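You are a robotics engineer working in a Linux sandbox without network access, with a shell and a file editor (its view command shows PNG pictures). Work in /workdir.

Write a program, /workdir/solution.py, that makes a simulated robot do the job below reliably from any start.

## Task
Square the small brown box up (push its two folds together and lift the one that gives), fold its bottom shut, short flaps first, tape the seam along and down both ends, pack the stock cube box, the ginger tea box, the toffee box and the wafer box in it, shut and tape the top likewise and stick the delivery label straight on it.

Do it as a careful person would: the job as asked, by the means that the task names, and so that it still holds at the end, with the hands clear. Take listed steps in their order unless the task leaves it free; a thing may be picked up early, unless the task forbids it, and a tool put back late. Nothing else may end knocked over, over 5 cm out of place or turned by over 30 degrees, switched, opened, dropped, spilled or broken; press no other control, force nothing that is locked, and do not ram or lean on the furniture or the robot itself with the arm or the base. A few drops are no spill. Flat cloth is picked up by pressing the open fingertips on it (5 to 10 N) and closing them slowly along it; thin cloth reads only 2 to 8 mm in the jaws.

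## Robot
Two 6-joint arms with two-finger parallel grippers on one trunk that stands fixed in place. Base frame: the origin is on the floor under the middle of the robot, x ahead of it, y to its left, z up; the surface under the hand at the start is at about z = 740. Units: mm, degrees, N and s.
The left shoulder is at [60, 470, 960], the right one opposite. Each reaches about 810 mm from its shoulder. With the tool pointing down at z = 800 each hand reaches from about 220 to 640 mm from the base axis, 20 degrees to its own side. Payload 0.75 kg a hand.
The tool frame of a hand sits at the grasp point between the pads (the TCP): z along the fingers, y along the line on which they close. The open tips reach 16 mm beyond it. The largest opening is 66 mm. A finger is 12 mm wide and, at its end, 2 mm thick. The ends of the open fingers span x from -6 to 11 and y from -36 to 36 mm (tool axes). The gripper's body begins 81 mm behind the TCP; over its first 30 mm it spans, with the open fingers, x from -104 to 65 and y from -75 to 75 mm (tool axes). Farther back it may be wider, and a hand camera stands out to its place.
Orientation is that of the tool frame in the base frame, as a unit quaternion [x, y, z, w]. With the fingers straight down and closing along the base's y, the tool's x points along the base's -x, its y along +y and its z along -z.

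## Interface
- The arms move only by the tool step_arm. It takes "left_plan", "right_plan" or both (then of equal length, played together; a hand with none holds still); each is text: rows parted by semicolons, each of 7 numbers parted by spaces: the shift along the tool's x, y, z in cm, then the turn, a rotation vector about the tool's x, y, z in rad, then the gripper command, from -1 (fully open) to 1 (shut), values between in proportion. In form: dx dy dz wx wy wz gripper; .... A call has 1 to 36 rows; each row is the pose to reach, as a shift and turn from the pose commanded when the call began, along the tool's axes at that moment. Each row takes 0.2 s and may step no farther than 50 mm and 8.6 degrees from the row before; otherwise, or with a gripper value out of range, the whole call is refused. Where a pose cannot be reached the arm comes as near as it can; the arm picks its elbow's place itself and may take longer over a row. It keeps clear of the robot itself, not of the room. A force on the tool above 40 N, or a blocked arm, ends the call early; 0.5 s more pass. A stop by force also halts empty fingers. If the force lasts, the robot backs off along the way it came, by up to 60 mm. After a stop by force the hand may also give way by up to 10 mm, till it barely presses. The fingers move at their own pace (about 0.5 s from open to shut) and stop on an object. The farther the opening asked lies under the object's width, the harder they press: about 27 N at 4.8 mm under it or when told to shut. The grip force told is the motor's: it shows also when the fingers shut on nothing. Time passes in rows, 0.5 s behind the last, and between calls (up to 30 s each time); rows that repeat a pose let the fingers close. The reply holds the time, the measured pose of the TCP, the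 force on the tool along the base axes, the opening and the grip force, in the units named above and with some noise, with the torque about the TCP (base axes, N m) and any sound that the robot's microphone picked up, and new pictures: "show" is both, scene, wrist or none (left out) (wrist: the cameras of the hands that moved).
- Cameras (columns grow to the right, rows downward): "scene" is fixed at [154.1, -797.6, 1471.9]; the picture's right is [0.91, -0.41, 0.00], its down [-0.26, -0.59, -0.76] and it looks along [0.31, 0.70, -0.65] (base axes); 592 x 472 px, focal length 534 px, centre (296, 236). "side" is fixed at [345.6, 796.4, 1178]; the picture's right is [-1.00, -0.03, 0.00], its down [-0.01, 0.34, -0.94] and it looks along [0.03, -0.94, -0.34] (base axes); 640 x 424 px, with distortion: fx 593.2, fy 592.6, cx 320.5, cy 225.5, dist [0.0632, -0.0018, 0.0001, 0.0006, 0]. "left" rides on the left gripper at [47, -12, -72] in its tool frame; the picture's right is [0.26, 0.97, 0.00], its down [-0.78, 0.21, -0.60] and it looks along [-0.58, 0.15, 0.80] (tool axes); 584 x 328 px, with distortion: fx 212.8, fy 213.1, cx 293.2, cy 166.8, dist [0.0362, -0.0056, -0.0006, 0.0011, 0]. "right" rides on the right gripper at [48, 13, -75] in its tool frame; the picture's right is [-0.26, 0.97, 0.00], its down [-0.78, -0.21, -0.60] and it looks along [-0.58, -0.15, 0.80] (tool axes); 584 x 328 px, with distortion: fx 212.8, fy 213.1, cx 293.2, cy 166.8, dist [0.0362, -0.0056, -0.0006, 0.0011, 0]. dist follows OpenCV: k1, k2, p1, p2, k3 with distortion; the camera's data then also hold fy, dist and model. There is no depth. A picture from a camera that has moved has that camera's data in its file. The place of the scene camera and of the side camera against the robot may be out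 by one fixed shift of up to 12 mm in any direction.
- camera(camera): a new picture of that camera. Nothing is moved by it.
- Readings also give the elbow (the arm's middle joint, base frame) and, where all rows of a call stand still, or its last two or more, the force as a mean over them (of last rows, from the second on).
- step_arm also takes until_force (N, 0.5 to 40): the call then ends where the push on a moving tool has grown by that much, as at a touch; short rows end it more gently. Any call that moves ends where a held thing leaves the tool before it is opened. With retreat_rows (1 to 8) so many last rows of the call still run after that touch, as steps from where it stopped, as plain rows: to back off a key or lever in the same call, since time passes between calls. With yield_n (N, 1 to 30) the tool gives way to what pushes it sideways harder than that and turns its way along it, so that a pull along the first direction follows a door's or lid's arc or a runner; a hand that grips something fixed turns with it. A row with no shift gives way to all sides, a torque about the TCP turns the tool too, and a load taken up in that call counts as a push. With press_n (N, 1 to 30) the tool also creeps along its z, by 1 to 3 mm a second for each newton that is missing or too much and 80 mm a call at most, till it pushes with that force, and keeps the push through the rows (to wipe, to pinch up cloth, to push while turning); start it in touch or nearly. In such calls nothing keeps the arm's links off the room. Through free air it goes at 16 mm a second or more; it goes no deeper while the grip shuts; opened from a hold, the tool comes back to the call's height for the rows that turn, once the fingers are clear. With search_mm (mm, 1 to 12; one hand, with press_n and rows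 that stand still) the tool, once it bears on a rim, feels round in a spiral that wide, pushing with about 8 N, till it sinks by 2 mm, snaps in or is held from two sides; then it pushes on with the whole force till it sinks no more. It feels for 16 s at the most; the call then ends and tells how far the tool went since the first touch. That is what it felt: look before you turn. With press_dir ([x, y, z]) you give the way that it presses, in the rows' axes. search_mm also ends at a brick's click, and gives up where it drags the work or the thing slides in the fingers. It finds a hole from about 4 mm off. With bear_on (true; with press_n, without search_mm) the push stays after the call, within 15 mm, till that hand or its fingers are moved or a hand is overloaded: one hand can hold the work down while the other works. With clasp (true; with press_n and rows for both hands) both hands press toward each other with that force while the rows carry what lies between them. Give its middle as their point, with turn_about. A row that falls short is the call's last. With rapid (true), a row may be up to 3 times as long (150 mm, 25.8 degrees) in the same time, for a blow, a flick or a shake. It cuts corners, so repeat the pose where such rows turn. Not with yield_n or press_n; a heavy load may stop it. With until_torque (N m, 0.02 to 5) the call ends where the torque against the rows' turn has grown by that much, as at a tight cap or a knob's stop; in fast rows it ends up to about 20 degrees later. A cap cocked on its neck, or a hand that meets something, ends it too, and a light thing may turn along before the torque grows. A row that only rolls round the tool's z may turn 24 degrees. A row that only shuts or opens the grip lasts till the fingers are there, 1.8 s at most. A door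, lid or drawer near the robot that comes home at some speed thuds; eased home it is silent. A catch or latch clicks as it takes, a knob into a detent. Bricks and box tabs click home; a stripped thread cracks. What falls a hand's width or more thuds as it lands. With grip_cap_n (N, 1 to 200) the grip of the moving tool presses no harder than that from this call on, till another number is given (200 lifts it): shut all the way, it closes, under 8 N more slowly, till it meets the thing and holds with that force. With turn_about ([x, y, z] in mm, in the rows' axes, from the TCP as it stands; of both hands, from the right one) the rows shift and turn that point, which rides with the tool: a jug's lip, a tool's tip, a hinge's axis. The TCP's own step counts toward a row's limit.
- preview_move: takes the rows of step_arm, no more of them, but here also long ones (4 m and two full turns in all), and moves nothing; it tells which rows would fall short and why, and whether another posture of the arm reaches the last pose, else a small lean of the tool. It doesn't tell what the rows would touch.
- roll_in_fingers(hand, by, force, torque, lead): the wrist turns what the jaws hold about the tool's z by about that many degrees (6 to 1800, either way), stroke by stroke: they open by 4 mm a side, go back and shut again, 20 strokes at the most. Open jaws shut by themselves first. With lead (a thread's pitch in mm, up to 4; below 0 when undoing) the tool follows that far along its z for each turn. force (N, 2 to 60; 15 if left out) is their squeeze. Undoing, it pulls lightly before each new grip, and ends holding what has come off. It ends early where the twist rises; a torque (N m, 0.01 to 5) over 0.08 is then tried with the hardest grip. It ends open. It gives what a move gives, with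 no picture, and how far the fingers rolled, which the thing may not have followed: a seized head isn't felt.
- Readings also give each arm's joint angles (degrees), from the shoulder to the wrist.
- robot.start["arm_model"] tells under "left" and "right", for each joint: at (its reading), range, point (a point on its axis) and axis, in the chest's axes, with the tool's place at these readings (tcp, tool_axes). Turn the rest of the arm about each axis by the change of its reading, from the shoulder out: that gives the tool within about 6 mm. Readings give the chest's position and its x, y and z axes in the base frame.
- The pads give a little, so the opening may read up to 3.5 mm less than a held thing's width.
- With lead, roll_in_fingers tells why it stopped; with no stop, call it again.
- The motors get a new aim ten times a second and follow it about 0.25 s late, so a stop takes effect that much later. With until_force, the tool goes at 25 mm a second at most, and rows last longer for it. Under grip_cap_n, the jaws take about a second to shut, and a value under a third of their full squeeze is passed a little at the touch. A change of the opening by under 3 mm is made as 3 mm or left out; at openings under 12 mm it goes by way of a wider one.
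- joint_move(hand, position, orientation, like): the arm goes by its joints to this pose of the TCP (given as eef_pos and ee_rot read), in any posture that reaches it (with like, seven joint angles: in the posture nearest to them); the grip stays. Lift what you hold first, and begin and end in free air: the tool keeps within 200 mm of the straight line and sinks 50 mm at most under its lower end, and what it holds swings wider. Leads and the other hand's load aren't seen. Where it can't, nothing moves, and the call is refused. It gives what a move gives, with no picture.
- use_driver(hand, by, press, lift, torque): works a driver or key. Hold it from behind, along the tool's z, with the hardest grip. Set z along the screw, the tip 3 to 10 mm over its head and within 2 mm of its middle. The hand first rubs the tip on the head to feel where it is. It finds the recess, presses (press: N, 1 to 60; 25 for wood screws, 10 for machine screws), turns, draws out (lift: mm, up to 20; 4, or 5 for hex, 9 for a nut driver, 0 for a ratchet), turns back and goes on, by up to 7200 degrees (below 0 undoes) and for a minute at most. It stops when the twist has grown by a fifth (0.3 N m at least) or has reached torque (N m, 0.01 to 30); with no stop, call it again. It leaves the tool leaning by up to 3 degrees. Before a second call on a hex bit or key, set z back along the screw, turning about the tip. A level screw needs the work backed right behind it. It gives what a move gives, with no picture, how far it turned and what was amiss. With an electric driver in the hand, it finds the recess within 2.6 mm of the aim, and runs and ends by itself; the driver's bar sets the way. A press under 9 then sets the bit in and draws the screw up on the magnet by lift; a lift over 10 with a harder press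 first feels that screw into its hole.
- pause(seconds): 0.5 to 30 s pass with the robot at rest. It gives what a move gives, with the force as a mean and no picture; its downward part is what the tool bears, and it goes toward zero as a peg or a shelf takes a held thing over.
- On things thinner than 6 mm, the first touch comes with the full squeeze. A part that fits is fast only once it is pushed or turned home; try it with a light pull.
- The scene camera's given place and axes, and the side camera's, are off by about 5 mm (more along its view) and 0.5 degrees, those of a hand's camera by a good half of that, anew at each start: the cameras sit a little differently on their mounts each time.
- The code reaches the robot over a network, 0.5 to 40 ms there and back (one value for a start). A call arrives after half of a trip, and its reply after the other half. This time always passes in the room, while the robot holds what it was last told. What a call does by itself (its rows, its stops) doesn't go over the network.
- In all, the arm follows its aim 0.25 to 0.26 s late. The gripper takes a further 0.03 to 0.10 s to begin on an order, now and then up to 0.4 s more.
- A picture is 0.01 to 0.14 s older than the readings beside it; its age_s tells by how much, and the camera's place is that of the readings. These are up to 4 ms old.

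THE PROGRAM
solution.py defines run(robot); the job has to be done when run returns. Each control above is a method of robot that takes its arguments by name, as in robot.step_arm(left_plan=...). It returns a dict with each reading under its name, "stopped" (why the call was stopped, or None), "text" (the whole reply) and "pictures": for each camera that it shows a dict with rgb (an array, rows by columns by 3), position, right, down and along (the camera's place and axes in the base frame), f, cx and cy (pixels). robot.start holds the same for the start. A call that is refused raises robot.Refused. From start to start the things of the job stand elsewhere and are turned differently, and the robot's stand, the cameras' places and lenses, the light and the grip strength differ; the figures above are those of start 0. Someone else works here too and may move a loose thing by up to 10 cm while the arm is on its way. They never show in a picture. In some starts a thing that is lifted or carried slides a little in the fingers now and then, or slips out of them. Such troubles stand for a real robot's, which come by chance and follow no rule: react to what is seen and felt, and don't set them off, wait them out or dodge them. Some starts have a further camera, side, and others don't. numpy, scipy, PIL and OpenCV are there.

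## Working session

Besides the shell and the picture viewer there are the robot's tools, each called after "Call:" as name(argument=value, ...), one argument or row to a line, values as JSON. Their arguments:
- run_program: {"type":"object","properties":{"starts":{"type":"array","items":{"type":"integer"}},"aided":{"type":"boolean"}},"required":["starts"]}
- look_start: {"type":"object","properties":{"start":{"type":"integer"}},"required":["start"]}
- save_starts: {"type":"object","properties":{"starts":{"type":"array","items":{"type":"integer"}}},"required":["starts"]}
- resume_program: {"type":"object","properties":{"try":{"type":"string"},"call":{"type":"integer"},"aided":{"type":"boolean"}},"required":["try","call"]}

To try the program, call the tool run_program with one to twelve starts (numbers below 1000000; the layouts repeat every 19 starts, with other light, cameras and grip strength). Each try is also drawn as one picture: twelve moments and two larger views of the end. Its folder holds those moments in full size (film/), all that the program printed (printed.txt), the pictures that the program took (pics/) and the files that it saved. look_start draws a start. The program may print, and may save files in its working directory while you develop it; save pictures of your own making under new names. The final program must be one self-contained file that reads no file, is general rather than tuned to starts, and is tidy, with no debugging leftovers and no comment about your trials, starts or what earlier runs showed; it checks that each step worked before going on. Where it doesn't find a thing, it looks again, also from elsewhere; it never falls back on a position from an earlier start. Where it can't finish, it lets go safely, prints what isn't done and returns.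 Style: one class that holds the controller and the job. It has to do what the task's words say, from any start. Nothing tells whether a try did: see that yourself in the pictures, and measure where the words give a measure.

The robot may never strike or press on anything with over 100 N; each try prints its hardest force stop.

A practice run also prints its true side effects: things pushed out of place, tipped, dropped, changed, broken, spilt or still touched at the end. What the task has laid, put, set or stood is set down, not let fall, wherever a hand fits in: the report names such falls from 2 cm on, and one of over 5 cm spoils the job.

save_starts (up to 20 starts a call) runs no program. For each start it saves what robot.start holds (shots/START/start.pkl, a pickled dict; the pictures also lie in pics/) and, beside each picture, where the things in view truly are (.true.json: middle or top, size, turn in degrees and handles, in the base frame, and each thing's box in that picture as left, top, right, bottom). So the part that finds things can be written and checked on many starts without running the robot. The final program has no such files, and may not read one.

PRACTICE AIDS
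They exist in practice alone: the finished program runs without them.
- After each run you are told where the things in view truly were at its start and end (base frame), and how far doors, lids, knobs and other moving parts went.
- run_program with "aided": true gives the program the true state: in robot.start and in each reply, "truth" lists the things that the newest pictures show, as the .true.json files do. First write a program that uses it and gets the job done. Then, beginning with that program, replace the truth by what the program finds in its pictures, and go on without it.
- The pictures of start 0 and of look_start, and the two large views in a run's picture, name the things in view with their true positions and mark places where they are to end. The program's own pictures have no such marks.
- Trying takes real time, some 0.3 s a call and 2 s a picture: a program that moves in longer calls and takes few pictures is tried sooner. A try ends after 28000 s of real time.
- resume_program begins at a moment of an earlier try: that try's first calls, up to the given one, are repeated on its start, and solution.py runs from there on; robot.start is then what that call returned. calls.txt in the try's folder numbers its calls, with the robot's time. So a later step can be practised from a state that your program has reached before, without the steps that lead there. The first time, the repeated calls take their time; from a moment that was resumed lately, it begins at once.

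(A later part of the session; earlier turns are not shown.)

```bash
cd /workdir && wc -l src/*.py dev/dev.py exp/e2[01].py && cat src/a_geom.py src/b_box.py
```

```text
  187 src/a_geom.py
   23 src/b_box.py
  225 src/c_ctrl.py
  103 dev/dev.py
   44 exp/e20.py
   24 exp/e21.py
  606 total
"""Squares a flat carton, tapes its bottom, packs four small boxes, tapes its top and labels it.

Lengths are in mm, angles in degrees (joint angles in radians), poses are 4 x 4 matrices.
"""
import itertools
import math

import cv2
import numpy as np
from scipy.ndimage import map_coordinates
from scipy.optimize import least_squares
from scipy.spatial.transform import Rotation

EX, EY, UP = np.eye(3)
TABLE = 740.0


# ------------------------------------------------------------------ geometry

def unit(v):
    return np.asarray(v, float) / np.linalg.norm(v, axis=-1, keepdims=True)


def sin(deg):
    return np.sin(np.radians(deg))


def cos(deg):
    return np.cos(np.radians(deg))


def heading(v):
    return math.degrees(math.atan2(v[1], v[0]))


def wrap(deg, period=360):
    return (deg + period / 2) % period - period / 2


def rot(axis, deg):
    return cv2.Rodrigues(unit(axis) * math.radians(deg))[0]


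def rotvec(R):
    return Rotation.from_matrix(R).as_rotvec()


def pose(p=(0, 0, 0), R=np.eye(3)):
    T = np.eye(4)
    T[:3, :3], T[:3, 3] = R, p
    return T


def inv(T):
    return pose(-T[:3, :3].T @ T[:3, 3], T[:3, :3].T)


def apply(T, points):
    return np.asarray(points, float) @ T[:3, :3].T + T[:3, 3]


def axes(z, x=None, y=None):
    """The rotation with this z axis whose x (or y) axis lies nearest to the one given."""
    z = unit(z)
    y = unit(np.cross(z, np.cross(y, z) if x is None else x))
    return np.column_stack([np.cross(y, z), y, z])


def shifted(T, d):
    return pose(T[:3, 3] + d, T[:3, :3])


def back(T, mm):
    return shifted(T, -mm * T[:3, 2])


def about(point, axis, deg):
    return pose(point, rot(axis, deg)) @ pose(-np.asarray(point, float))


def between(A, B, share):
    turn = cv2.Rodrigues(share * rotvec(A[:3, :3].T @ B[:3, :3]))[0]
    return pose(A[:3, 3] + share * (B[:3, 3] - A[:3, 3]), A[:3, :3] @ turn)


def apart(A, B):
    """Distance and angle between two poses."""
    c = (np.sum(A[:3, :3] * B[:3, :3]) - 1) / 2
    return np.linalg.norm(A[:3, 3] - B[:3, 3]), math.degrees(math.acos(max(-1, min(1, c))))


def lean(toward, deg):
    """Straight down, then leant so as to point toward a level direction."""
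    return unit(toward) * sin(deg) - UP * cos(deg)


def tip(point, R, y=0):
    """The tool pose that has the end of its fingers, or of the one that stands at y, at this point."""
    return pose(point, R) @ pose([-2.5, -y, -16])


def block(T, low, high):
    """A solid block, as its middle pose and half sizes."""
    return T @ pose(np.add(low, high) / 2), np.abs(np.subtract(high, low)) / 2


def block_distance(points, solid):
    d = np.abs(apply(inv(solid[0]), points)) - solid[1]
    return np.linalg.norm(np.maximum(d, 0), axis=-1) + np.minimum(d.max(-1), 0)


# ------------------------------------------------------------------ the arms

SIDE = {'left': 1, 'right': -1}
OTHER = {'left': 'right', 'right': 'left'}
JOINT_LOW = np.radians([-172, -100, 6, -172, -102, -172])
JOINT_HIGH = np.radians([172, 67, 172, 172, 122, 172])
JOINT_AXIS = (2, 1, 1, 0, 1, 0)
JOINT_SIGN = {h: np.array([-s, 1, 1, -s, 1, -s]) for h, s in SIDE.items()}
SHOULDER = {h: np.array([60, 470 * s, 960.0]) for h, s in SIDE.items()}
LINKS = np.array([[0, 0, 0], [59.55, 0, 300], [200, 0, 0], [100, 0, 0], [199.74, 0, 0], [0, 0, 0]])
FLANGE = np.array([[0, 0, 1.0], [0, 1, 0], [-1, 0, 0]])
DOWN = axes(-UP, y=EY)
OPEN = 66.0
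MOUNT = {'left': pose([46.8, -13.8, -75.4], axes([-.577, .154, .802], x=[.259, .966, 0])),
         'right': pose([49.6, 12.9, -75.4], axes([-.577, -.154, .802], x=[-.259, .966, 0]))}


def chain(hand, q):
    """For joint angles (..., 6): a point on and the direction of each axis, and the tool's rotation."""
    q = np.asarray(q) * JOINT_SIGN[hand] - [0, 0, math.pi / 2, 0, 0, 0]
    R = np.broadcast_to(np.eye(3), q.shape[:-1] + (3, 3)).copy()
    p = np.broadcast_to(SHOULDER[hand], q.shape[:-1] + (3,))
    points, directions = [], []
    for j, axis in enumerate(JOINT_AXIS):
        points.append(p)
        directions.append(R[..., axis] * JOINT_SIGN[hand][j])
        a, b, c, s = (axis + 1) % 3, (axis + 2) % 3, np.cos(q[..., j, None]), np.sin(q[..., j, None])
        R[..., a], R[..., b] = c * R[..., a] + s * R[..., b], c * R[..., b] - s * R[..., a]
        p = p + R @ LINKS[j]
    return np.stack(points, -2), np.stack(directions, -2), R @ FLANGE


def forward(hand, q):
    points, _, R = chain(hand, q)
    return pose(points[5], R)


def inverse(hand, T):
    """Both elbow-up postures that put the tool at T, joint ends disregarded."""
    R = T[:3, :3] @ FLANGE.T
    wrist = T[:3, 3] - LINKS[4, 0] * R[:, 0] - SHOULDER[hand]
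    upper, fore, span = np.linalg.norm(LINKS[1]), 300.0, np.linalg.norm(wrist)
    if not 20 < span < upper + fore - 1e-6:
        return []
    crank = math.atan2(LINKS[1, 0], LINKS[1, 2])
    q0 = math.atan2(wrist[1], wrist[0])
    q1 = math.acos(wrist[2] / span) - crank - math.acos((upper ** 2 + span ** 2 - fore ** 2) / (2 * upper * span))
    q2 = math.pi + crank - math.acos((upper ** 2 + fore ** 2 - span ** 2) / (2 * upper * fore))
    M = (rot(UP, math.degrees(q0)) @ rot(EY, math.degrees(q1 + q2) - 90)).T @ R
    return [JOINT_SIGN[hand] * [q0, q1, q2, math.atan2(s * M[1, 0], -s * M[2, 0]),
                                s * math.acos(max(-1, min(1, M[0, 0]))), math.atan2(s * M[0, 1], s * M[0, 2])]
            for s in (1, -1)]


def lag(hand, q, way, load):
    """How far the soft joints rest from their aim: sag under weight, and friction against their last way."""
    points, directions, R = chain(hand, q)
    torque = np.zeros(6)
    for joints, at, weight in ((2, points[2], 10), (3, points[4], 5), (6, points[5] + R @ [-17, 0, -100], 8.4),
                               (6, points[5] + R @ load[:3], load[3])):
        torque[:joints] -= weight * np.sum(directions * np.cross(at - points, UP), 1)[:joints] / 1000
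    sag = torque * [0, .137, .09, .45, .35, 0] + [0, .18, 0, 0, 0, 0]
    rub = np.array([.15, .52 + .055 * torque[1], .38, .13, .17, .13])
    return np.radians(sag - way * rub)


def hand_balls(hand, opening):
    """Balls (x, y, z, radius in the tool frame) that cover the fingers, the gripper and its cameras."""
    finger = [(0, 2, 12, 4), (0, 4, 0, 8), (-7, 7, -15, 9), (7, 7, -15, 9), (-13, 11, -33, 12), (13, 11, -33, 12),
              (-12, 14, -55, 15), (12, 14, -55, 15), (0, 16, -72, 20)]
    balls = [(x, s * (opening / 2 + y), z, r) for x, y, z, r in finger for s in (1, -1)]
    balls += [(x, y, -92, 19) for x in (-12, 12) for y in (-58, -30, 0, 30, 58)]
    balls += [(53, -13 * SIDE[hand], -72, 14), (50, -13 * SIDE[hand], -90, 14), (-85, 0, -120, 30),
              (-45, 0, -115, 22), (0, 0, -125, 33), (0, 0, -160, 30), (0, 0, -200, 35)]
    return np.array(balls, float)



# ------------------------------------------------------------------ the box

FAR, LEFT, NEAR, RIGHT = range(4)
OVER = pose(R=rot(EY, 180))


def hinge(side, angle=0.0):
    """An upper flap in the frame of the standing box: x inward, y along its crease, z along the flap."""
    crease = [-76.75, 0, 51] if side % 2 else [-111.75, 0, 47]
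    return pose(R=rot(UP, 180 + 90 * side)) @ pose(crease, rot(EY, angle))


def box_solids(B, upper=(0, 0, 0, 0), lower=(0, 0, 0, 0)):
    """Walls and flaps of the box. Its frame B has x along the seam and z through the upper opening."""
    solids = []
    for side in range(4):
        half = 110 if side % 2 else 74
        solids.append(block(B @ hinge(side), [-2, -half - 3, -98], [2, half + 3, 0]))
        for end, angles in ((B, upper), (B @ OVER, lower)):
            solids.append(block(end @ hinge(side, angles[side]), [-2, -half, 0], [2, half, 77]))
    return solids
```

```bash
cd /workdir && cat src/c_ctrl.py dev/dev.py
```

```text
class Trouble(Exception):
    """A step could not be done."""


class Packer:
    """The two arms, what is known of the table, and the job."""

    def __init__(self, robot):
        self.robot = robot
        self.reading = robot.start
        self.random = np.random.default_rng(0)
        # Calibration: joint offsets, shift of the arm's base, pose of the camera on the hand.
        self.offset = {h: np.zeros(6) for h in SIDE}
        self.base = {h: np.zeros(3) for h in SIDE}
        self.mount = dict(MOUNT)
        # Control: wanted joint readings, their last direction, a correction, and the pose last commanded.
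        self.wanted = {h: self.joints(h) for h in SIDE}
        self.way = {h: np.zeros(6) for h in SIDE}
        self.trim = {h: np.zeros(6) for h in SIDE}
        self.load = {h: np.zeros(4) for h in SIDE}
        self.command = {h: forward(h, q - lag(h, q, 0, self.load[h])) for h, q in self.wanted.items()}
        self.opening = {h: OPEN for h in SIDE}
        # The room: blocks by the name of their thing, and balls round what each hand holds.
        self.solids = {'stand': [block(pose(), [-200, -800, 700], [175, 800, 836])]}
        self.held = {h: np.zeros((0, 4)) for h in SIDE}

    # -------------------------------------------------------------- where the arms are

    def joints(self, hand):
        return np.radians(np.delete(self.reading[hand + '_joint angles'], 2))

    def tool(self, hand, q):
        return shifted(forward(hand, q + self.offset[hand]), self.base[hand])

    def at(self, hand):
        return self.tool(hand, self.joints(hand))

    def aim(self, hand):
        return self.tool(hand, self.wanted[hand])

    def postures(self, hand, T):
        found = [q - self.offset[hand] for q in inverse(hand, shifted(T, -self.base[hand]))]
        return [q for q in found if (q > JOINT_LOW).all() and (q < JOINT_HIGH).all()]

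    def balls(self, hand, path, opening=None):
        """Centres (postures x balls x 3) and radii of the balls round an arm, its hand and its load."""
        points, _, R = chain(hand, np.atleast_2d(path) + self.offset[hand])
        points = points + self.base[hand]
        local = np.vstack([hand_balls(hand, self.opening[hand] if opening is None else opening), self.held[hand]])
        share = np.linspace(.15, 1, 6)[:, None]
        fore = points[:, 4:5] + share * (points[:, 2:3] - points[:, 4:5])
        centres = points[:, 5:6] + local[:, :3] @ R.transpose(0, 2, 1)
        return np.concatenate([centres, fore], 1), np.r_[local[:, 3], [36] * 6]

    def clearance(self, hand, path, ignore=(), opening=None, other=None):
        """For each posture, the least distance to the table, the things on it and the other arm."""
        centres, radii = self.balls(hand, path, opening)
        room = np.full(centres.shape[:2], 999.0) if 'table' in ignore else centres[..., 2] - TABLE
        for name, solids in self.solids.items():
            for solid in solids if name not in ignore else ():
                room = np.minimum(room, block_distance(centres, solid))
        if 'arm' not in ignore:
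            theirs, sizes = self.balls(OTHER[hand], self.wanted[OTHER[hand]] if other is None else other)
            square = (centres ** 2).sum(-1)[..., None] + (theirs ** 2).sum(-1)[:, None] \
                - 2 * centres @ theirs.transpose(0, 2, 1)
            room = np.minimum(room, (np.sqrt(np.maximum(square, 0)) - sizes).min(-1))
        return (room - radii).min(1)

    # -------------------------------------------------------------- planning

    def follow(self, hand, q, poses, counts):
        """The joint path from q along straight lines through poses, or None if the arm cannot follow."""
        path, start = [q], self.tool(hand, q)
        for T, count in zip(poses, counts):
            done, step = 0.0, 1 / count
            while done < 1 - 1e-9:
                found = self.postures(hand, between(start, T, min(1, done + step)))
                found = [f for f in found if np.abs(f - path[-1]).max() < .25]
                if found:
                    path.append(found[0])
                    done, step = done + step, min(2 * step, 1 / count)
                elif step * count > .2:
                    step /= 2
                else:
                    return None
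            start = T

    @staticmethod
    def counts(start, poses, mm, deg):
        steps = [apart(A, B) for A, B in zip([start] + poses, poses)]
        return [max(1, math.ceil(max(far / mm, turn / deg))) for far, turn in steps]

    def ways(self, hand, poses):
        """The joint paths, one for each posture of the wrist that can do it, through these poses."""
        counts = self.counts(poses[0], poses[1:], 30, 7)
        paths = [self.follow(hand, q, poses[1:], counts) for q in self.postures(hand, poses[0])]
        return [p for p in paths if p is not None]

    @staticmethod
    def ease(path):
        """Degrees to spare along a path: to the joint ends, a stretched elbow and a straight wrist."""
        return math.degrees(min((path - JOINT_LOW).min(), (JOINT_HIGH - path).min(), path[:, 2].min() - .4,
                                np.abs(path[:, 4]).min() + .05))

    def route(self, hand, goal, ignore=()):
        """Corners of a joint path to the goal posture that keeps clear of everything."""
        start, scale = self.wanted[hand], np.array([500, 500, 400, 200, 250, 120])
        ends = np.array([start, goal])
        at_ends = self.clearance(hand, ends, ignore)

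        def length(a, b):
            return np.linalg.norm((a - b) * scale, axis=-1)

        def free(a, b):
            path = np.linspace(a, b, int(length(a, b) / 12) + 2)
            straight = path[np.abs(path[:, 4]) < .17, 3]
            if len(straight) and np.ptp(straight) > .5:
                return False
            needed = np.minimum((at_ends - 2 + .15 * length(path[:, None], ends)).min(1), 22)
            return (self.clearance(hand, path, ignore) >= needed).all()

        if free(start, goal):
            return [start, goal]
        trees = [[[start]], [[goal]]]
        for attempt in range(1200):
            mine, theirs = trees[attempt % 2], trees[1 - attempt % 2]
            branch = mine[self.random.integers(len(mine))]
            new = branch[-1] + self.random.uniform(0, .4) * (theirs[0][0] - branch[-1])
            new = new + (self.random.normal(size=6) - [0, 1, .5, 0, 0, 0]) * self.random.uniform(20, 110) / scale
            new = np.clip(new, np.maximum(JOINT_LOW, [-1, -.9, .5, -9, -9, -9]), np.minimum(JOINT_HIGH, [1.8, 9, 2.7, 9, 9, 9]))
            if abs(new[4]) < .2 or not free(branch[-1], new):
                continue
            mine.append(branch + [new])
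            nearest = min(theirs, key=lambda b: length(b[-1], new) * self.random.uniform(.6, 1))
            if free(new, nearest[-1]):
                corners = (mine[-1] + nearest[::-1])[::1 - 2 * (attempt % 2)]
                short = [0]
                while short[-1] < len(corners) - 1:
                    short.append(next(k for k in range(len(corners) - 1, short[-1], -1)
                                      if k == short[-1] + 1 or free(corners[short[-1]], corners[k])))
                return [corners[k] for k in short]
        raise Trouble('the %s arm has no free way' % hand)

    # -------------------------------------------------------------- moving

    def call(self, control, **arguments):
        reply = getattr(self.robot, control)(**arguments)
        if 'clock' in reply:
            self.reading = reply
        return reply

    def play(self, paths, **options):
        """Plays joint paths of equal length, aiming past sag and friction. True if nothing stopped it."""
        for first in range(0, len(next(iter(paths.values()))), 36):
            plans = {}
            for hand, path in paths.items():
                origin, rows = inv(self.command[hand]), []
                for q in path[first:first + 36]:
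                    self.way[hand] = np.clip(self.way[hand] + np.degrees(q - self.wanted[hand]) / .1, -1, 1)
                    self.wanted[hand] = q
                    self.command[hand] = forward(hand, q + self.trim[hand] - lag(hand, q, self.way[hand], self.load[hand]))
                    step = origin @ self.command[hand]
                    row = [*step[:3, 3] / 10, *rotvec(step[:3, :3]), 1 - 2 * self.opening[hand] / OPEN]
                    rows.append(' '.join('%.6f' % v for v in row))
                plans[hand + '_plan'] = ';'.join(rows)
            reply = self.call('step_arm', **plans, **options)
            if reply['stopped'] or 'out of reach' in reply['text']:
                for hand in paths:
                    self.wanted[hand], self.way[hand], self.trim[hand] = self.joints(hand), np.zeros(6), np.zeros(6)
                    self.command[hand] = forward(hand, self.wanted[hand])
                return False
        return True

    def move(self, targets, mm=24, deg=5, **options):
        """Moves hands along straight lines, each to a pose or through a list of poses, mm and deg a row."""
        targets = {h: [T] if isinstance(T, np.ndarray) else list(T) for h, T in targets.items()}
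        counts = np.max([self.counts(self.aim(h), T, mm, deg) for h, T in targets.items()], 0)
        paths = {h: [self.wanted[h]] for h in targets}
        for leg, count in enumerate(counts):
            for count in (count, 2 * count, 4 * count):
                legs = {h: self.follow(h, paths[h][-1], [T[leg]], [count]) for h, T in targets.items()}
                if any(p is None for p in legs.values()):
                    raise Trouble('a move is out of reach')
                if len({len(p) for p in legs.values()}) == 1:
                    break
            for hand, path in legs.items():
                paths[hand] += list(path[1:]) + [path[-1]] * (max(map(len, legs.values())) - len(path))
        return self.play({h: p[1:] for h, p in paths.items()}, **options)

    def travel(self, hand, goal, ignore=(), pace=1.0):
        """Takes an arm round whatever is in its way to a posture."""
        self.trim[hand] = np.zeros(6)
        for _ in range(3):
            corners, path = self.route(hand, goal, ignore), []
            for a, b in zip(corners, corners[1:]):
                poses = [forward(hand, q) for q in np.linspace(a, b, 13)]
                far, turn = 12 * np.max([apart(A, B) for A, B in zip(poses, poses[1:])], 0)
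                count = math.ceil(max(far / 36, turn / 6.8, np.abs(a - b).max() / .2, .5) / pace)
                path += [a + (b - a) * .3 / count] + list(np.linspace(a, b, count + 1)[1:])
            if self.play({hand: path}) and np.abs(self.joints(hand) - goal).max() < .1:
                return
            self.wanted[hand] = self.joints(hand)
        raise Trouble('the %s arm is held up' % hand)

    def reach(self, hand, poses, ignore=(), pace=1.0):
        """Travels to the first of some poses, in the posture from which the rest are best followed."""
        paths = self.ways(hand, [poses] if isinstance(poses, np.ndarray) else poses)
        if not paths:
            raise Trouble('a place is out of the %s arm\'s reach' % hand)
        best = max(paths, key=lambda p: min(self.ease(p), 15) - np.abs(p[0] - self.wanted[hand]).sum())
        self.travel(hand, best[0], ignore, pace)

    def settle(self, *hands):
        """Makes up for what friction still holds the joints back."""
        for hand in hands:
            error = self.wanted[hand] - self.joints(hand)
            self.trim[hand] = self.trim[hand] + np.where(error * self.way[hand] > 0, error, 0)
        self.play({h: [self.wanted[h]] for h in hands})

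    def jaws(self, hand, opening, **options):
        self.opening[hand] = opening
        self.play({hand: [self.wanted[hand]] * 2}, **options)
        return self.reading[hand + '_width']

import pickle, copy, os, sys, time, json, glob
np.set_printoptions(precision=1, suppress=True, linewidth=200)
BOX = 'small brown box'; GUN = 'red tape gun'
CAL = {14: {'left': ([0.58, 0.16, -0.21, -1.47, 0.73, 0.54], [2.81, 1.14, -0.34], [3.89, 0.92, -1.22, -0.23, 0.09, 0.03]), 'right': ([-0.28, 0.34, 0.01, 0.17, 1.78, -2.11], [6.31, 3.36, 1.95], [-1.63, -2.21, 0.02, 0.01, 0.04, 0.06])},
       9: {'left': ([0.48, 0.13, -0.14, -1.39, 2.03, 1.8], [6.86, -0.15, -1.77], [3.53, -1.6, 3.56, 0, -0.32, -0.22]), 'right': ([-0.19, 0.29, -0.75, 1.05, -3.46, -3.8], [-16.41, 0.32, -0.52], [3.01, -0.58, 2.34, -0.07, -0.02, 0.01])},
       4: {'left': ([0.66, 0.52, -0.81, -1.32, -3.4, 4.07], [-10.55, -0.43, 0.76], [3.29, 0.65, -4.82, 0.2, -0.16, -0.15]), 'right': ([-0.88, -0.39, 0.38, 2.55, -0.03, -0.78], [-0.21, 0.72, 0.43], [-0.03, 0.59, 4.35, -0.21, -0.18, -0.15])}}
class Dev(Packer):
    """logging, truth and resume; mark(name) stores the state so that resume=(try, name) goes on from there"""
    def __init__(self, robot, cal=None, resume=None, old=None):
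        self.n = 0; self.truth = {}
        if resume or old: robot_start = robot.start
        if resume:
            self.__dict__.update(pickle.load(open('/workdir/runs/%s/%s.pkl' % resume, 'rb'))); self.robot = robot
        elif old:
            l = [l for l in pickle.load(open('/workdir/runs/%s/log.pkl' % old[0], 'rb')) if l['n'] == old[1]][-1]
            robot.start = l['state']; Packer.__init__(self, robot); self.n = old[1]
            self.command, self.way, self.trim, self.wanted, self.truth = [dict(l[k]) for k in ('cmd', 'way', 'trim', 'qd', 'truth')]
            self.opening = {h: (1 - g) * 33 for h, g in l['grip'].items()}
        else:
            Packer.__init__(self, robot)
            for t in robot.start.get('truth') or []: self.truth[t['name']] = dict(t, n=0)
        if cal is not None:
            for h in SIDE:
                o, b, m = CAL[cal][h]; self.offset[h] = np.radians(o); self.base[h] = np.array(b)
                self.mount[h] = pose(m[:3]) @ MOUNT[h] @ pose(R=Rotation.from_rotvec(m[3:], degrees=True).as_matrix())
    def call(self, control, **a):
        self.n += 1
        r = Packer.call(self, control, **a)
        for t in r.get('truth') or []: self.truth[t['name']] = dict(t, n=self.n)
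        for line in r['text'].split('\n'):
            k = line.split(':')[0]
            if not (k.startswith(('left_', 'right_', 'chest', 'clock', 'taken', 'stops so far')) or 'allow a turn' in k): print('  >', self.n, line[:250])
        return r
    def mark(self, name):
        d = {k: v for k, v in self.__dict__.items() if k != 'robot'}
        d['reading'] = {k: v for k, v in self.reading.items() if k != 'pictures'}
        pickle.dump(d, open(name + '.pkl', 'wb')); print('MARK', name, 'call', self.n, 't=%.0f' % self.reading['clock'])
    def snap(self, cam, name=None):
        r = self.call('camera', camera=cam); p = r['pictures'][cam]
        cv2.imwrite('%03d_%s.png' % (self.n, name or cam), p['rgb'][:, :, ::-1])
        pickle.dump(dict(p=p, cam=cam, q={h: self.joints(h) for h in SIDE}, truth=r.get('truth'), offset=self.offset, base=self.base, mount=self.mount, width={h: self.reading[h + '_width'] for h in SIDE}), open('%03d_%s.pk' % (self.n, name or cam), 'wb'))
        return p
    def tell(self, tag, hands='lr', things=()):
        r = self.reading; s = '%d %s t=%.0f' % (self.n, tag, r['clock'])
        for h in SIDE:
            if h[0] in hands: s += ' | %s %s e%s F%s w%.1f' % (h[0].upper(), self.at(h)[:3, 3].round().astype(int), (self.at(h)[:3, 3] - self.aim(h)[:3, 3]).round().astype(int), np.round(r[h + '_contact_force']).astype(int), r[h + '_width'])
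        ang = {''.join(w[0] for w in n.split()[3:]): t['now'] for n, t in sorted(self.truth.items()) if 'now' in t and t['n'] == self.n}
        s += ' | ' + ' '.join('%s %.0f' % a for a in ang.items() if abs(a[1]) > .5 and (a[0] not in ('bw', 'rw') or 'lw' not in ang))
        for n in things:
            t = self.truth.get(n)
            if t and t['n'] == self.n: s += ' | %s %s y%d t%d %s' % (n[:5], np.array(t['centre'], int), t['yaw'], t['tilt'], np.array(t.get('handles', []), int).ravel())
        print(' '.join(s.split()))
    def true_box(self, fresh=1):
        """origin in the middle, X left->right, Y to the top flaps, Z front->back"""
        M = {'front': (0, 0, -76.75), 'back': (0, 0, 76.75), 'left': (-111.75, 0, 0), 'right': (111.75, 0, 0)}; A = []; P = []
        last = max(t['n'] for n, t in self.truth.items() if n.startswith(BOX))
        for n, t in self.truth.items():
            w = n.split()[3:]
            if not n.startswith(BOX) or t['n'] < last - fresh + 1 or w == ['inside']: continue
            if not w: A.append(M['front']); P.append(t['centre'])
            elif w[1] == 'wall': A.append(M[w[0]]); P.append(t['centre'])
            else: A.append(np.add(M[w[0]], [0, (51 if w[0] in ('front', 'back') else 47) * (1 if w[1] == 'top' else -1), 0])); P.append(t['pivot'])
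        A, P = np.array(A, float), np.array(P, float)
        R = Rotation.align_vectors(P - P.mean(0), A - A.mean(0))[0].as_matrix()
        return pose(P.mean(0) - R @ A.mean(0), R)
    def true_solids(self):
        for n, t in self.truth.items():
            if 'size' in t and 'centre' in t and not n.startswith(BOX):
                self.solids[n] = [(pose(t['centre'], rot(UP, t['yaw'])), np.array(t['size']) / 2)]
    def gun_solids(self, start):
        g = {4: (417, -492, 0), 9: (566, -408, 18), 14: (414, -486, 10)}[start]; G = pose([g[0], g[1], 769], rot(UP, g[2]))
        self.solids[GUN] = [block(G, [-154, -30, -29], [-20, -6, 16]), block(G, [80, -62, -29], [154, 10, 27])] + [block(G @ pose([35, 11, 0], rot(UP, a)), [-50, -27, -29], [50, 27, 29]) for a in (0, 60, 120)]
        return G
def load_truth(b, s):
    for f in glob.glob('/workdir/shots/%d/pics/*.true.json' % s):
        for t in [v for v in json.load(open(f)).values() if isinstance(v, list)][0]: b.truth[t['name']] = dict(t, n=0)
    b.true_solids(); b.G = b.gun_solids(s)
def best(b, h, cands, script, ignore=('box', 'table', 'arm'), cost=lambda *c: 0):
    out = []
    for c in cands:
        for p in b.ways(h, script(*c)): out.append((min(b.clearance(h, p, ignore).min(), 12) + min(b.ease(p), 15) - cost(*c), c, p))
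    if os.environ.get("V"): print([(o[1], round(o[0])) for o in out])
    if not out: raise Trouble('no candidate ' + h)
    sc, c, p = max(out, key=lambda o: o[0]); print(h, c, round(sc), np.degrees(p[0]).astype(int), np.degrees(p[-1]).astype(int)); return c, p
def which(robot):
    for s in CAL:
        if np.allclose(pickle.load(open('/workdir/shots/%d/start.pkl' % s, 'rb'))['left_eef_pos'], robot.start['left_eef_pos'], atol=2): return s
def true_B(b, fresh=2):
    """standing frame: z up, x away from the robot"""
    T = b.true_box(fresh); z = T[:3, 1] * np.sign(T[2, 1]); x = T[:3, 0] * np.sign(T[0, 0])
    print('B', T[:3, 3], 'yaw %.1f' % heading(x), 'z', z * 57.3)
    return pose(T[:3, 3], axes(UP, x=x))
def flank(B, f, a, t, s, side, sink=0, r=77, reach=22):
    """closed jaws, tool tilted inward by t, the flank on the flap's edge (or the tip on its face)"""
    H = hinge(f); R = hinge(f, t)[:3, :3] @ axes(-UP, y=side * EX)
    u = max(a, t + 23)
    p = np.array([r * sin(a), s, r * cos(a)]) - reach * np.array([sin(u), 0, cos(u)]) + 4.5 * np.array([-cos(u), 0, sin(u)])
    return B @ tip(apply(H, p) - sink * UP, R)
ROLLER = np.array([141, -49, 0.])
def gun_at(B, x, z, phi, y=0):
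    R = axes(-EY, x=EX * cos(phi) - UP * sin(phi))
    return B @ pose([x, y, z] - R @ ROLLER, R)
```

```bash
cd /workdir && cat exp/e20.py exp/e21.py tools/dry2.py mk2.sh
```

```text
def flank(B, f, a, t, s, side, sink=0, r=77, reach=22):
    """closed jaws, tool tilted inward by t, the flank on the flap's edge (or the tip on its face)"""
    H = hinge(f); R = hinge(f, t)[:3, :3] @ axes(-UP, y=side * EX)
    u = max(a, t + 23)
    p = np.array([r * sin(a), s, r * cos(a)]) - reach * np.array([sin(u), 0, cos(u)]) + 4.5 * np.array([-cos(u), 0, sin(u)])
    return B @ tip(apply(H, p) - sink * UP, R)
def run(robot):
    b = Dev(robot, 14, resume=('025_start14', 'stood')); live = hasattr(robot, 'camera')
    B = true_B(b); up = [0, 0, 0, 0]
    def fold(f, s):
        b.solids['box'] = box_solids(B, up); b.opening['right'] = 0
        def script(side, end):
            S = [flank(B, f, a, 36, s, side, k) for a, k in ((0, -40), (0, -4), (3, 8), (15, 8), (30, 6), (45, 5), (60, 4))] + [flank(B, f, 76, 18, s, side, 3, 76)]
            return S + ([flank(B, f, 91, -15, s, side, 3, 74)] if f == RIGHT else [flank(B, f, a, end, s, side, 2, r) for a, r in ((92, 72), (112, 68), (130, 66))])
        c, p = best(b, 'right', itertools.product((1, -1), (0, 10)), script, cost=lambda s, e: e / 20)
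        S = script(*c); b.travel('right', p[0]); b.move({'right': S[1]}, mm=15)
        for T in (S[2:4], S[4:7], S[7:]):
            b.move({'right': T}, mm=7); b.tell('fold', 'r', [BOX])
        return S
    for f in (NEAR, FAR):
        S = fold(f, 0)
        b.move({'right': [S[-3], shifted(S[-3], 100 * UP)]}); b.snap('scene'); b.tell('off', 'r', [BOX]); up[f] = 68
        B = true_B(b) if live else B
    b.mark('shorts'); b.solids['box'] = box_solids(B, up); b.opening['left'] = 66; b.opening['right'] = 66
    def LP(a, psi, sink):
        R = hinge(LEFT)[:3, :3] @ axes(lean(EX, 90 - psi), x=UP)
        return B @ pose(apply(hinge(LEFT, a), [0, 0, 76]) - sink * UP, R) @ pose([13.5, 0, 6])
    L = [LP(0, 12, -35), LP(0, 12, -4), LP(3, 12, 9), LP(15, 13, 9), LP(30, 16, 7), LP(45, 19, 6), LP(60, 23, 5), LP(76, 27, 4), LP(92, 31, 4)]
    Q = lambda x, z: B @ tip([x, -36, 48.75 + z], axes(lean(EX, 25), x=EY), 33)
    S = [Q(52, 120), Q(52, 30), Q(48, -6)]
    b.reach('right', S); b.move({'right': S[1]}); b.move({'right': S[2]}, mm=6); b.tell('hold', 'r', [BOX])
    b.reach('left', L); b.snap('left'); b.move({'left': L[1]}, mm=15)
    for T in (L[2:4], L[4:6]):
        b.move({'left': T}, mm=7); b.tell('left flap', 'l', [BOX])
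    b.move({'right': [shifted(S[-1], 30 * UP), back(shifted(S[-1], 30 * UP), 100)]}); b.move({'left': L[6:]}, mm=7); b.snap('scene'); b.tell('left shut', 'l', [BOX])
    b.move({'left': [L[-2], L[-3], LP(50, 20, -20), shifted(LP(50, 30, -60), 110 * EY)]}); b.snap('left'); b.tell('off', 'l', [BOX]); up = [90, 45, 90, 0]
    b.mark('leftshut'); B = true_B(b, 4) if live else B
    S = fold(RIGHT, -55); b.snap('scene'); b.mark('shut'); B = true_B(b) if live else B
    V = lambda a, z, side: B @ tip(apply(hinge(LEFT, a), [-3, 5, 56]) + z * UP, rot(UP, 38) @ axes(lean(-EY, 48), y=side * EX), 33 * side)
    vs = lambda side: [V(40, 40, side), V(40, 2, side), V(60, 0, side), V(75, 0, side), V(90, -2, side)]
    c, p = best(b, 'left', [(1,), (-1,)], vs, ('box',)); b.travel('left', p[0]); b.move({'left': vs(*c)[1:]}, mm=7); b.tell('both', 'lr', [BOX])
    b.move({'right': shifted(S[-1], [0, -60, 100])}); b.tell('left holds', 'l', [BOX]); b.mark('holds')
    b.snap('scene'); b.snap('left'); b.snap('right')
    for z in (-8, -16): b.move({'left': V(90, z, *c)}); b.tell('left presses', 'l', [BOX])
def run(robot):
    b = Dev(robot, 14, resume=('032_start14', 'leftshut')); live = hasattr(robot, 'camera')
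    B = true_B(b, 4); up = [90, 41, 90, 0]; f = RIGHT; s = -55
    b.move({'left': shifted(b.aim('left'), [-30, 130, 30])})
    b.solids['box'] = box_solids(B, up); b.opening['right'] = 0
    script = lambda side: [flank(B, f, a, 36, s, side, k) for a, k in ((0, -40), (0, -4), (3, 8), (15, 8), (30, 6), (45, 5), (60, 4))] + [flank(B, f, 76, 18, s, side, 3, 76), flank(B, f, 91, -15, s, side, 8, 74)]
    c, p = best(b, 'right', [(1,), (-1,)], script); S = script(*c); b.travel('right', p[0]); b.move({'right': S[1]}, mm=15); b.move({'right': S[2:]}, mm=7); b.snap('scene'); b.tell('fold', 'r', [BOX])
    B = true_B(b) if live else B
    V = lambda a, z, side: B @ tip(apply(hinge(LEFT, a), [-3, 5, 56]) + z * UP, rot(UP, 38) @ axes(lean(-EY, 48), y=side * EX), 33 * side)
    vs = lambda side: [V(40, 40, side), V(40, 2, side), V(60, -2, side), V(75, -5, side), V(90, -16, side)]
    c, p = best(b, 'left', [(1,), (-1,)], vs, ('box',)); b.travel('left', p[0]); b.move({'left': vs(*c)[1:]}, mm=7); b.tell('both', 'lr', [BOX])
    b.move({'right': shifted(S[-1], [0, -60, 100])}); b.snap('scene'); b.tell('left holds', 'l', [BOX]); b.B = B = true_B(b) if live else B
    b.solids['box'] = box_solids(B, [90] * 4); b.mark('holds')
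    G = b.G; b.opening['right'] = 44
    grip = lambda side: tip([-31, -18, -18], axes(lean(EX, 19), y=side * EY))
    tape = lambda side: [gun_at(B, *a) @ grip(side) for a in ((160, 60, 85), (126, 0, 85), (126, 65, 85), (0, 65, 80), (-126, 65, 60), (-126, -20, 42), (-140, -20, 80))]
    for side in (1, -1): print(side, [(round(b.ease(p)), np.degrees(p[[0, len(p) // 2, -1]]).astype(int).tolist()) for p in b.ways('right', tape(side))])
    H = grip(1); b.H = H
    b.reach('right', [shifted(G @ H, 90 * UP), G @ H]); b.snap('right'); b.tell('over gun', 'r', [GUN])
    b.move({'right': G @ H}, mm=12); b.jaws('right', 0); b.snap('right'); b.tell('grip', 'r', [GUN])
    b.load['right'] = np.r_[inv(H)[:3, 3], 3.5]; del b.solids[GUN]
    b.held['right'] = np.array([[*apply(inv(H), p[:3]), p[3]] for p in [(35, 11, 0, 58), (95, -25, 0, 36), (135, -42, 0, 32), (-70, -18, -5, 24), (-105, -18, -5, 24), (-138, -18, -5, 24)]])
    b.move({'right': shifted(G @ H, 120 * UP)}, mm=8); b.snap('right'); b.tell('lift', 'r', [GUN]); b.mark('gun')
    b.reach('right', tape(1)[:4], pace=.6); b.snap('right'); b.snap('scene'); b.snap('left'); b.tell('hang', 'r', [GUN]); print('gun should be', (b.at('right') @ inv(H))[:3, 3]); b.mark('hang')
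import sys,pickle,numpy as np,os,traceback,time
ns={};exec(compile(open('/workdir/solution.py').read(),'/workdir/solution.py','exec'),ns);B=ns['Dev'];SIDE=ns['SIDE']
class R:
    class Refused(Exception):pass
    start=pickle.load(open('/workdir/shots/%s/start.pkl'%(sys.argv[1] if len(sys.argv)>1 else 14),'rb'))
def call(s,control,**a):
    r=dict(s.reading);r['text']='clock';r['stopped']=None;r.pop('truth',None);n=0
    for h in SIDE:
        r[h+'_joint angles']=np.insert(np.degrees(s.wanted[h]),2,0)
        if h+'_plan' in a:
            A=np.array([[0]*7]+[[float(v) for v in x.split()] for x in a[h+'_plan'].split(';')]);n=len(A)
            Rr=ns['Rotation'].from_rotvec(A[:,3:6]);d=np.linalg.norm(np.diff(A[:,:3],axis=0),axis=1).max()*10;t=np.degrees((Rr[:-1].inv()*Rr[1:]).magnitude()).max()
            if d>50 or t>8.6: print('STEP TOO LONG',h,d,t)
    r['clock']+=.2*n+.3;s.reading=r;return r
B.call=call;B.snap=lambda *a,**k:None;B.mark=lambda s,n:None
last=[None]
def tell(s,tag,hands='lr',things=()):
    t=' '.join('%s %s c%d'%(h[0],np.degrees(s.wanted[h]).round().astype(int),s.clearance(h,s.wanted[h],('box',))[0]) for h in SIDE if h[0] in hands)
    if t and t!=last[0]: print(tag,'t%d'%s.reading['clock'],' '.join(t.split()))
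    last[0]=t
B.tell=tell;t0=time.time()
try: ns['run'](R())
except ns['Trouble'] as e: print('ERR',e,[f.lineno for f in traceback.extract_tb(sys.exc_info()[2])],traceback.extract_tb(sys.exc_info()[2])[1].line)
print('cpu %.1f'%(time.time()-t0))
#!/bin/bash
cd /workdir; ./mk.sh src/[a-y]_*.py dev/dev.py "$@"
```

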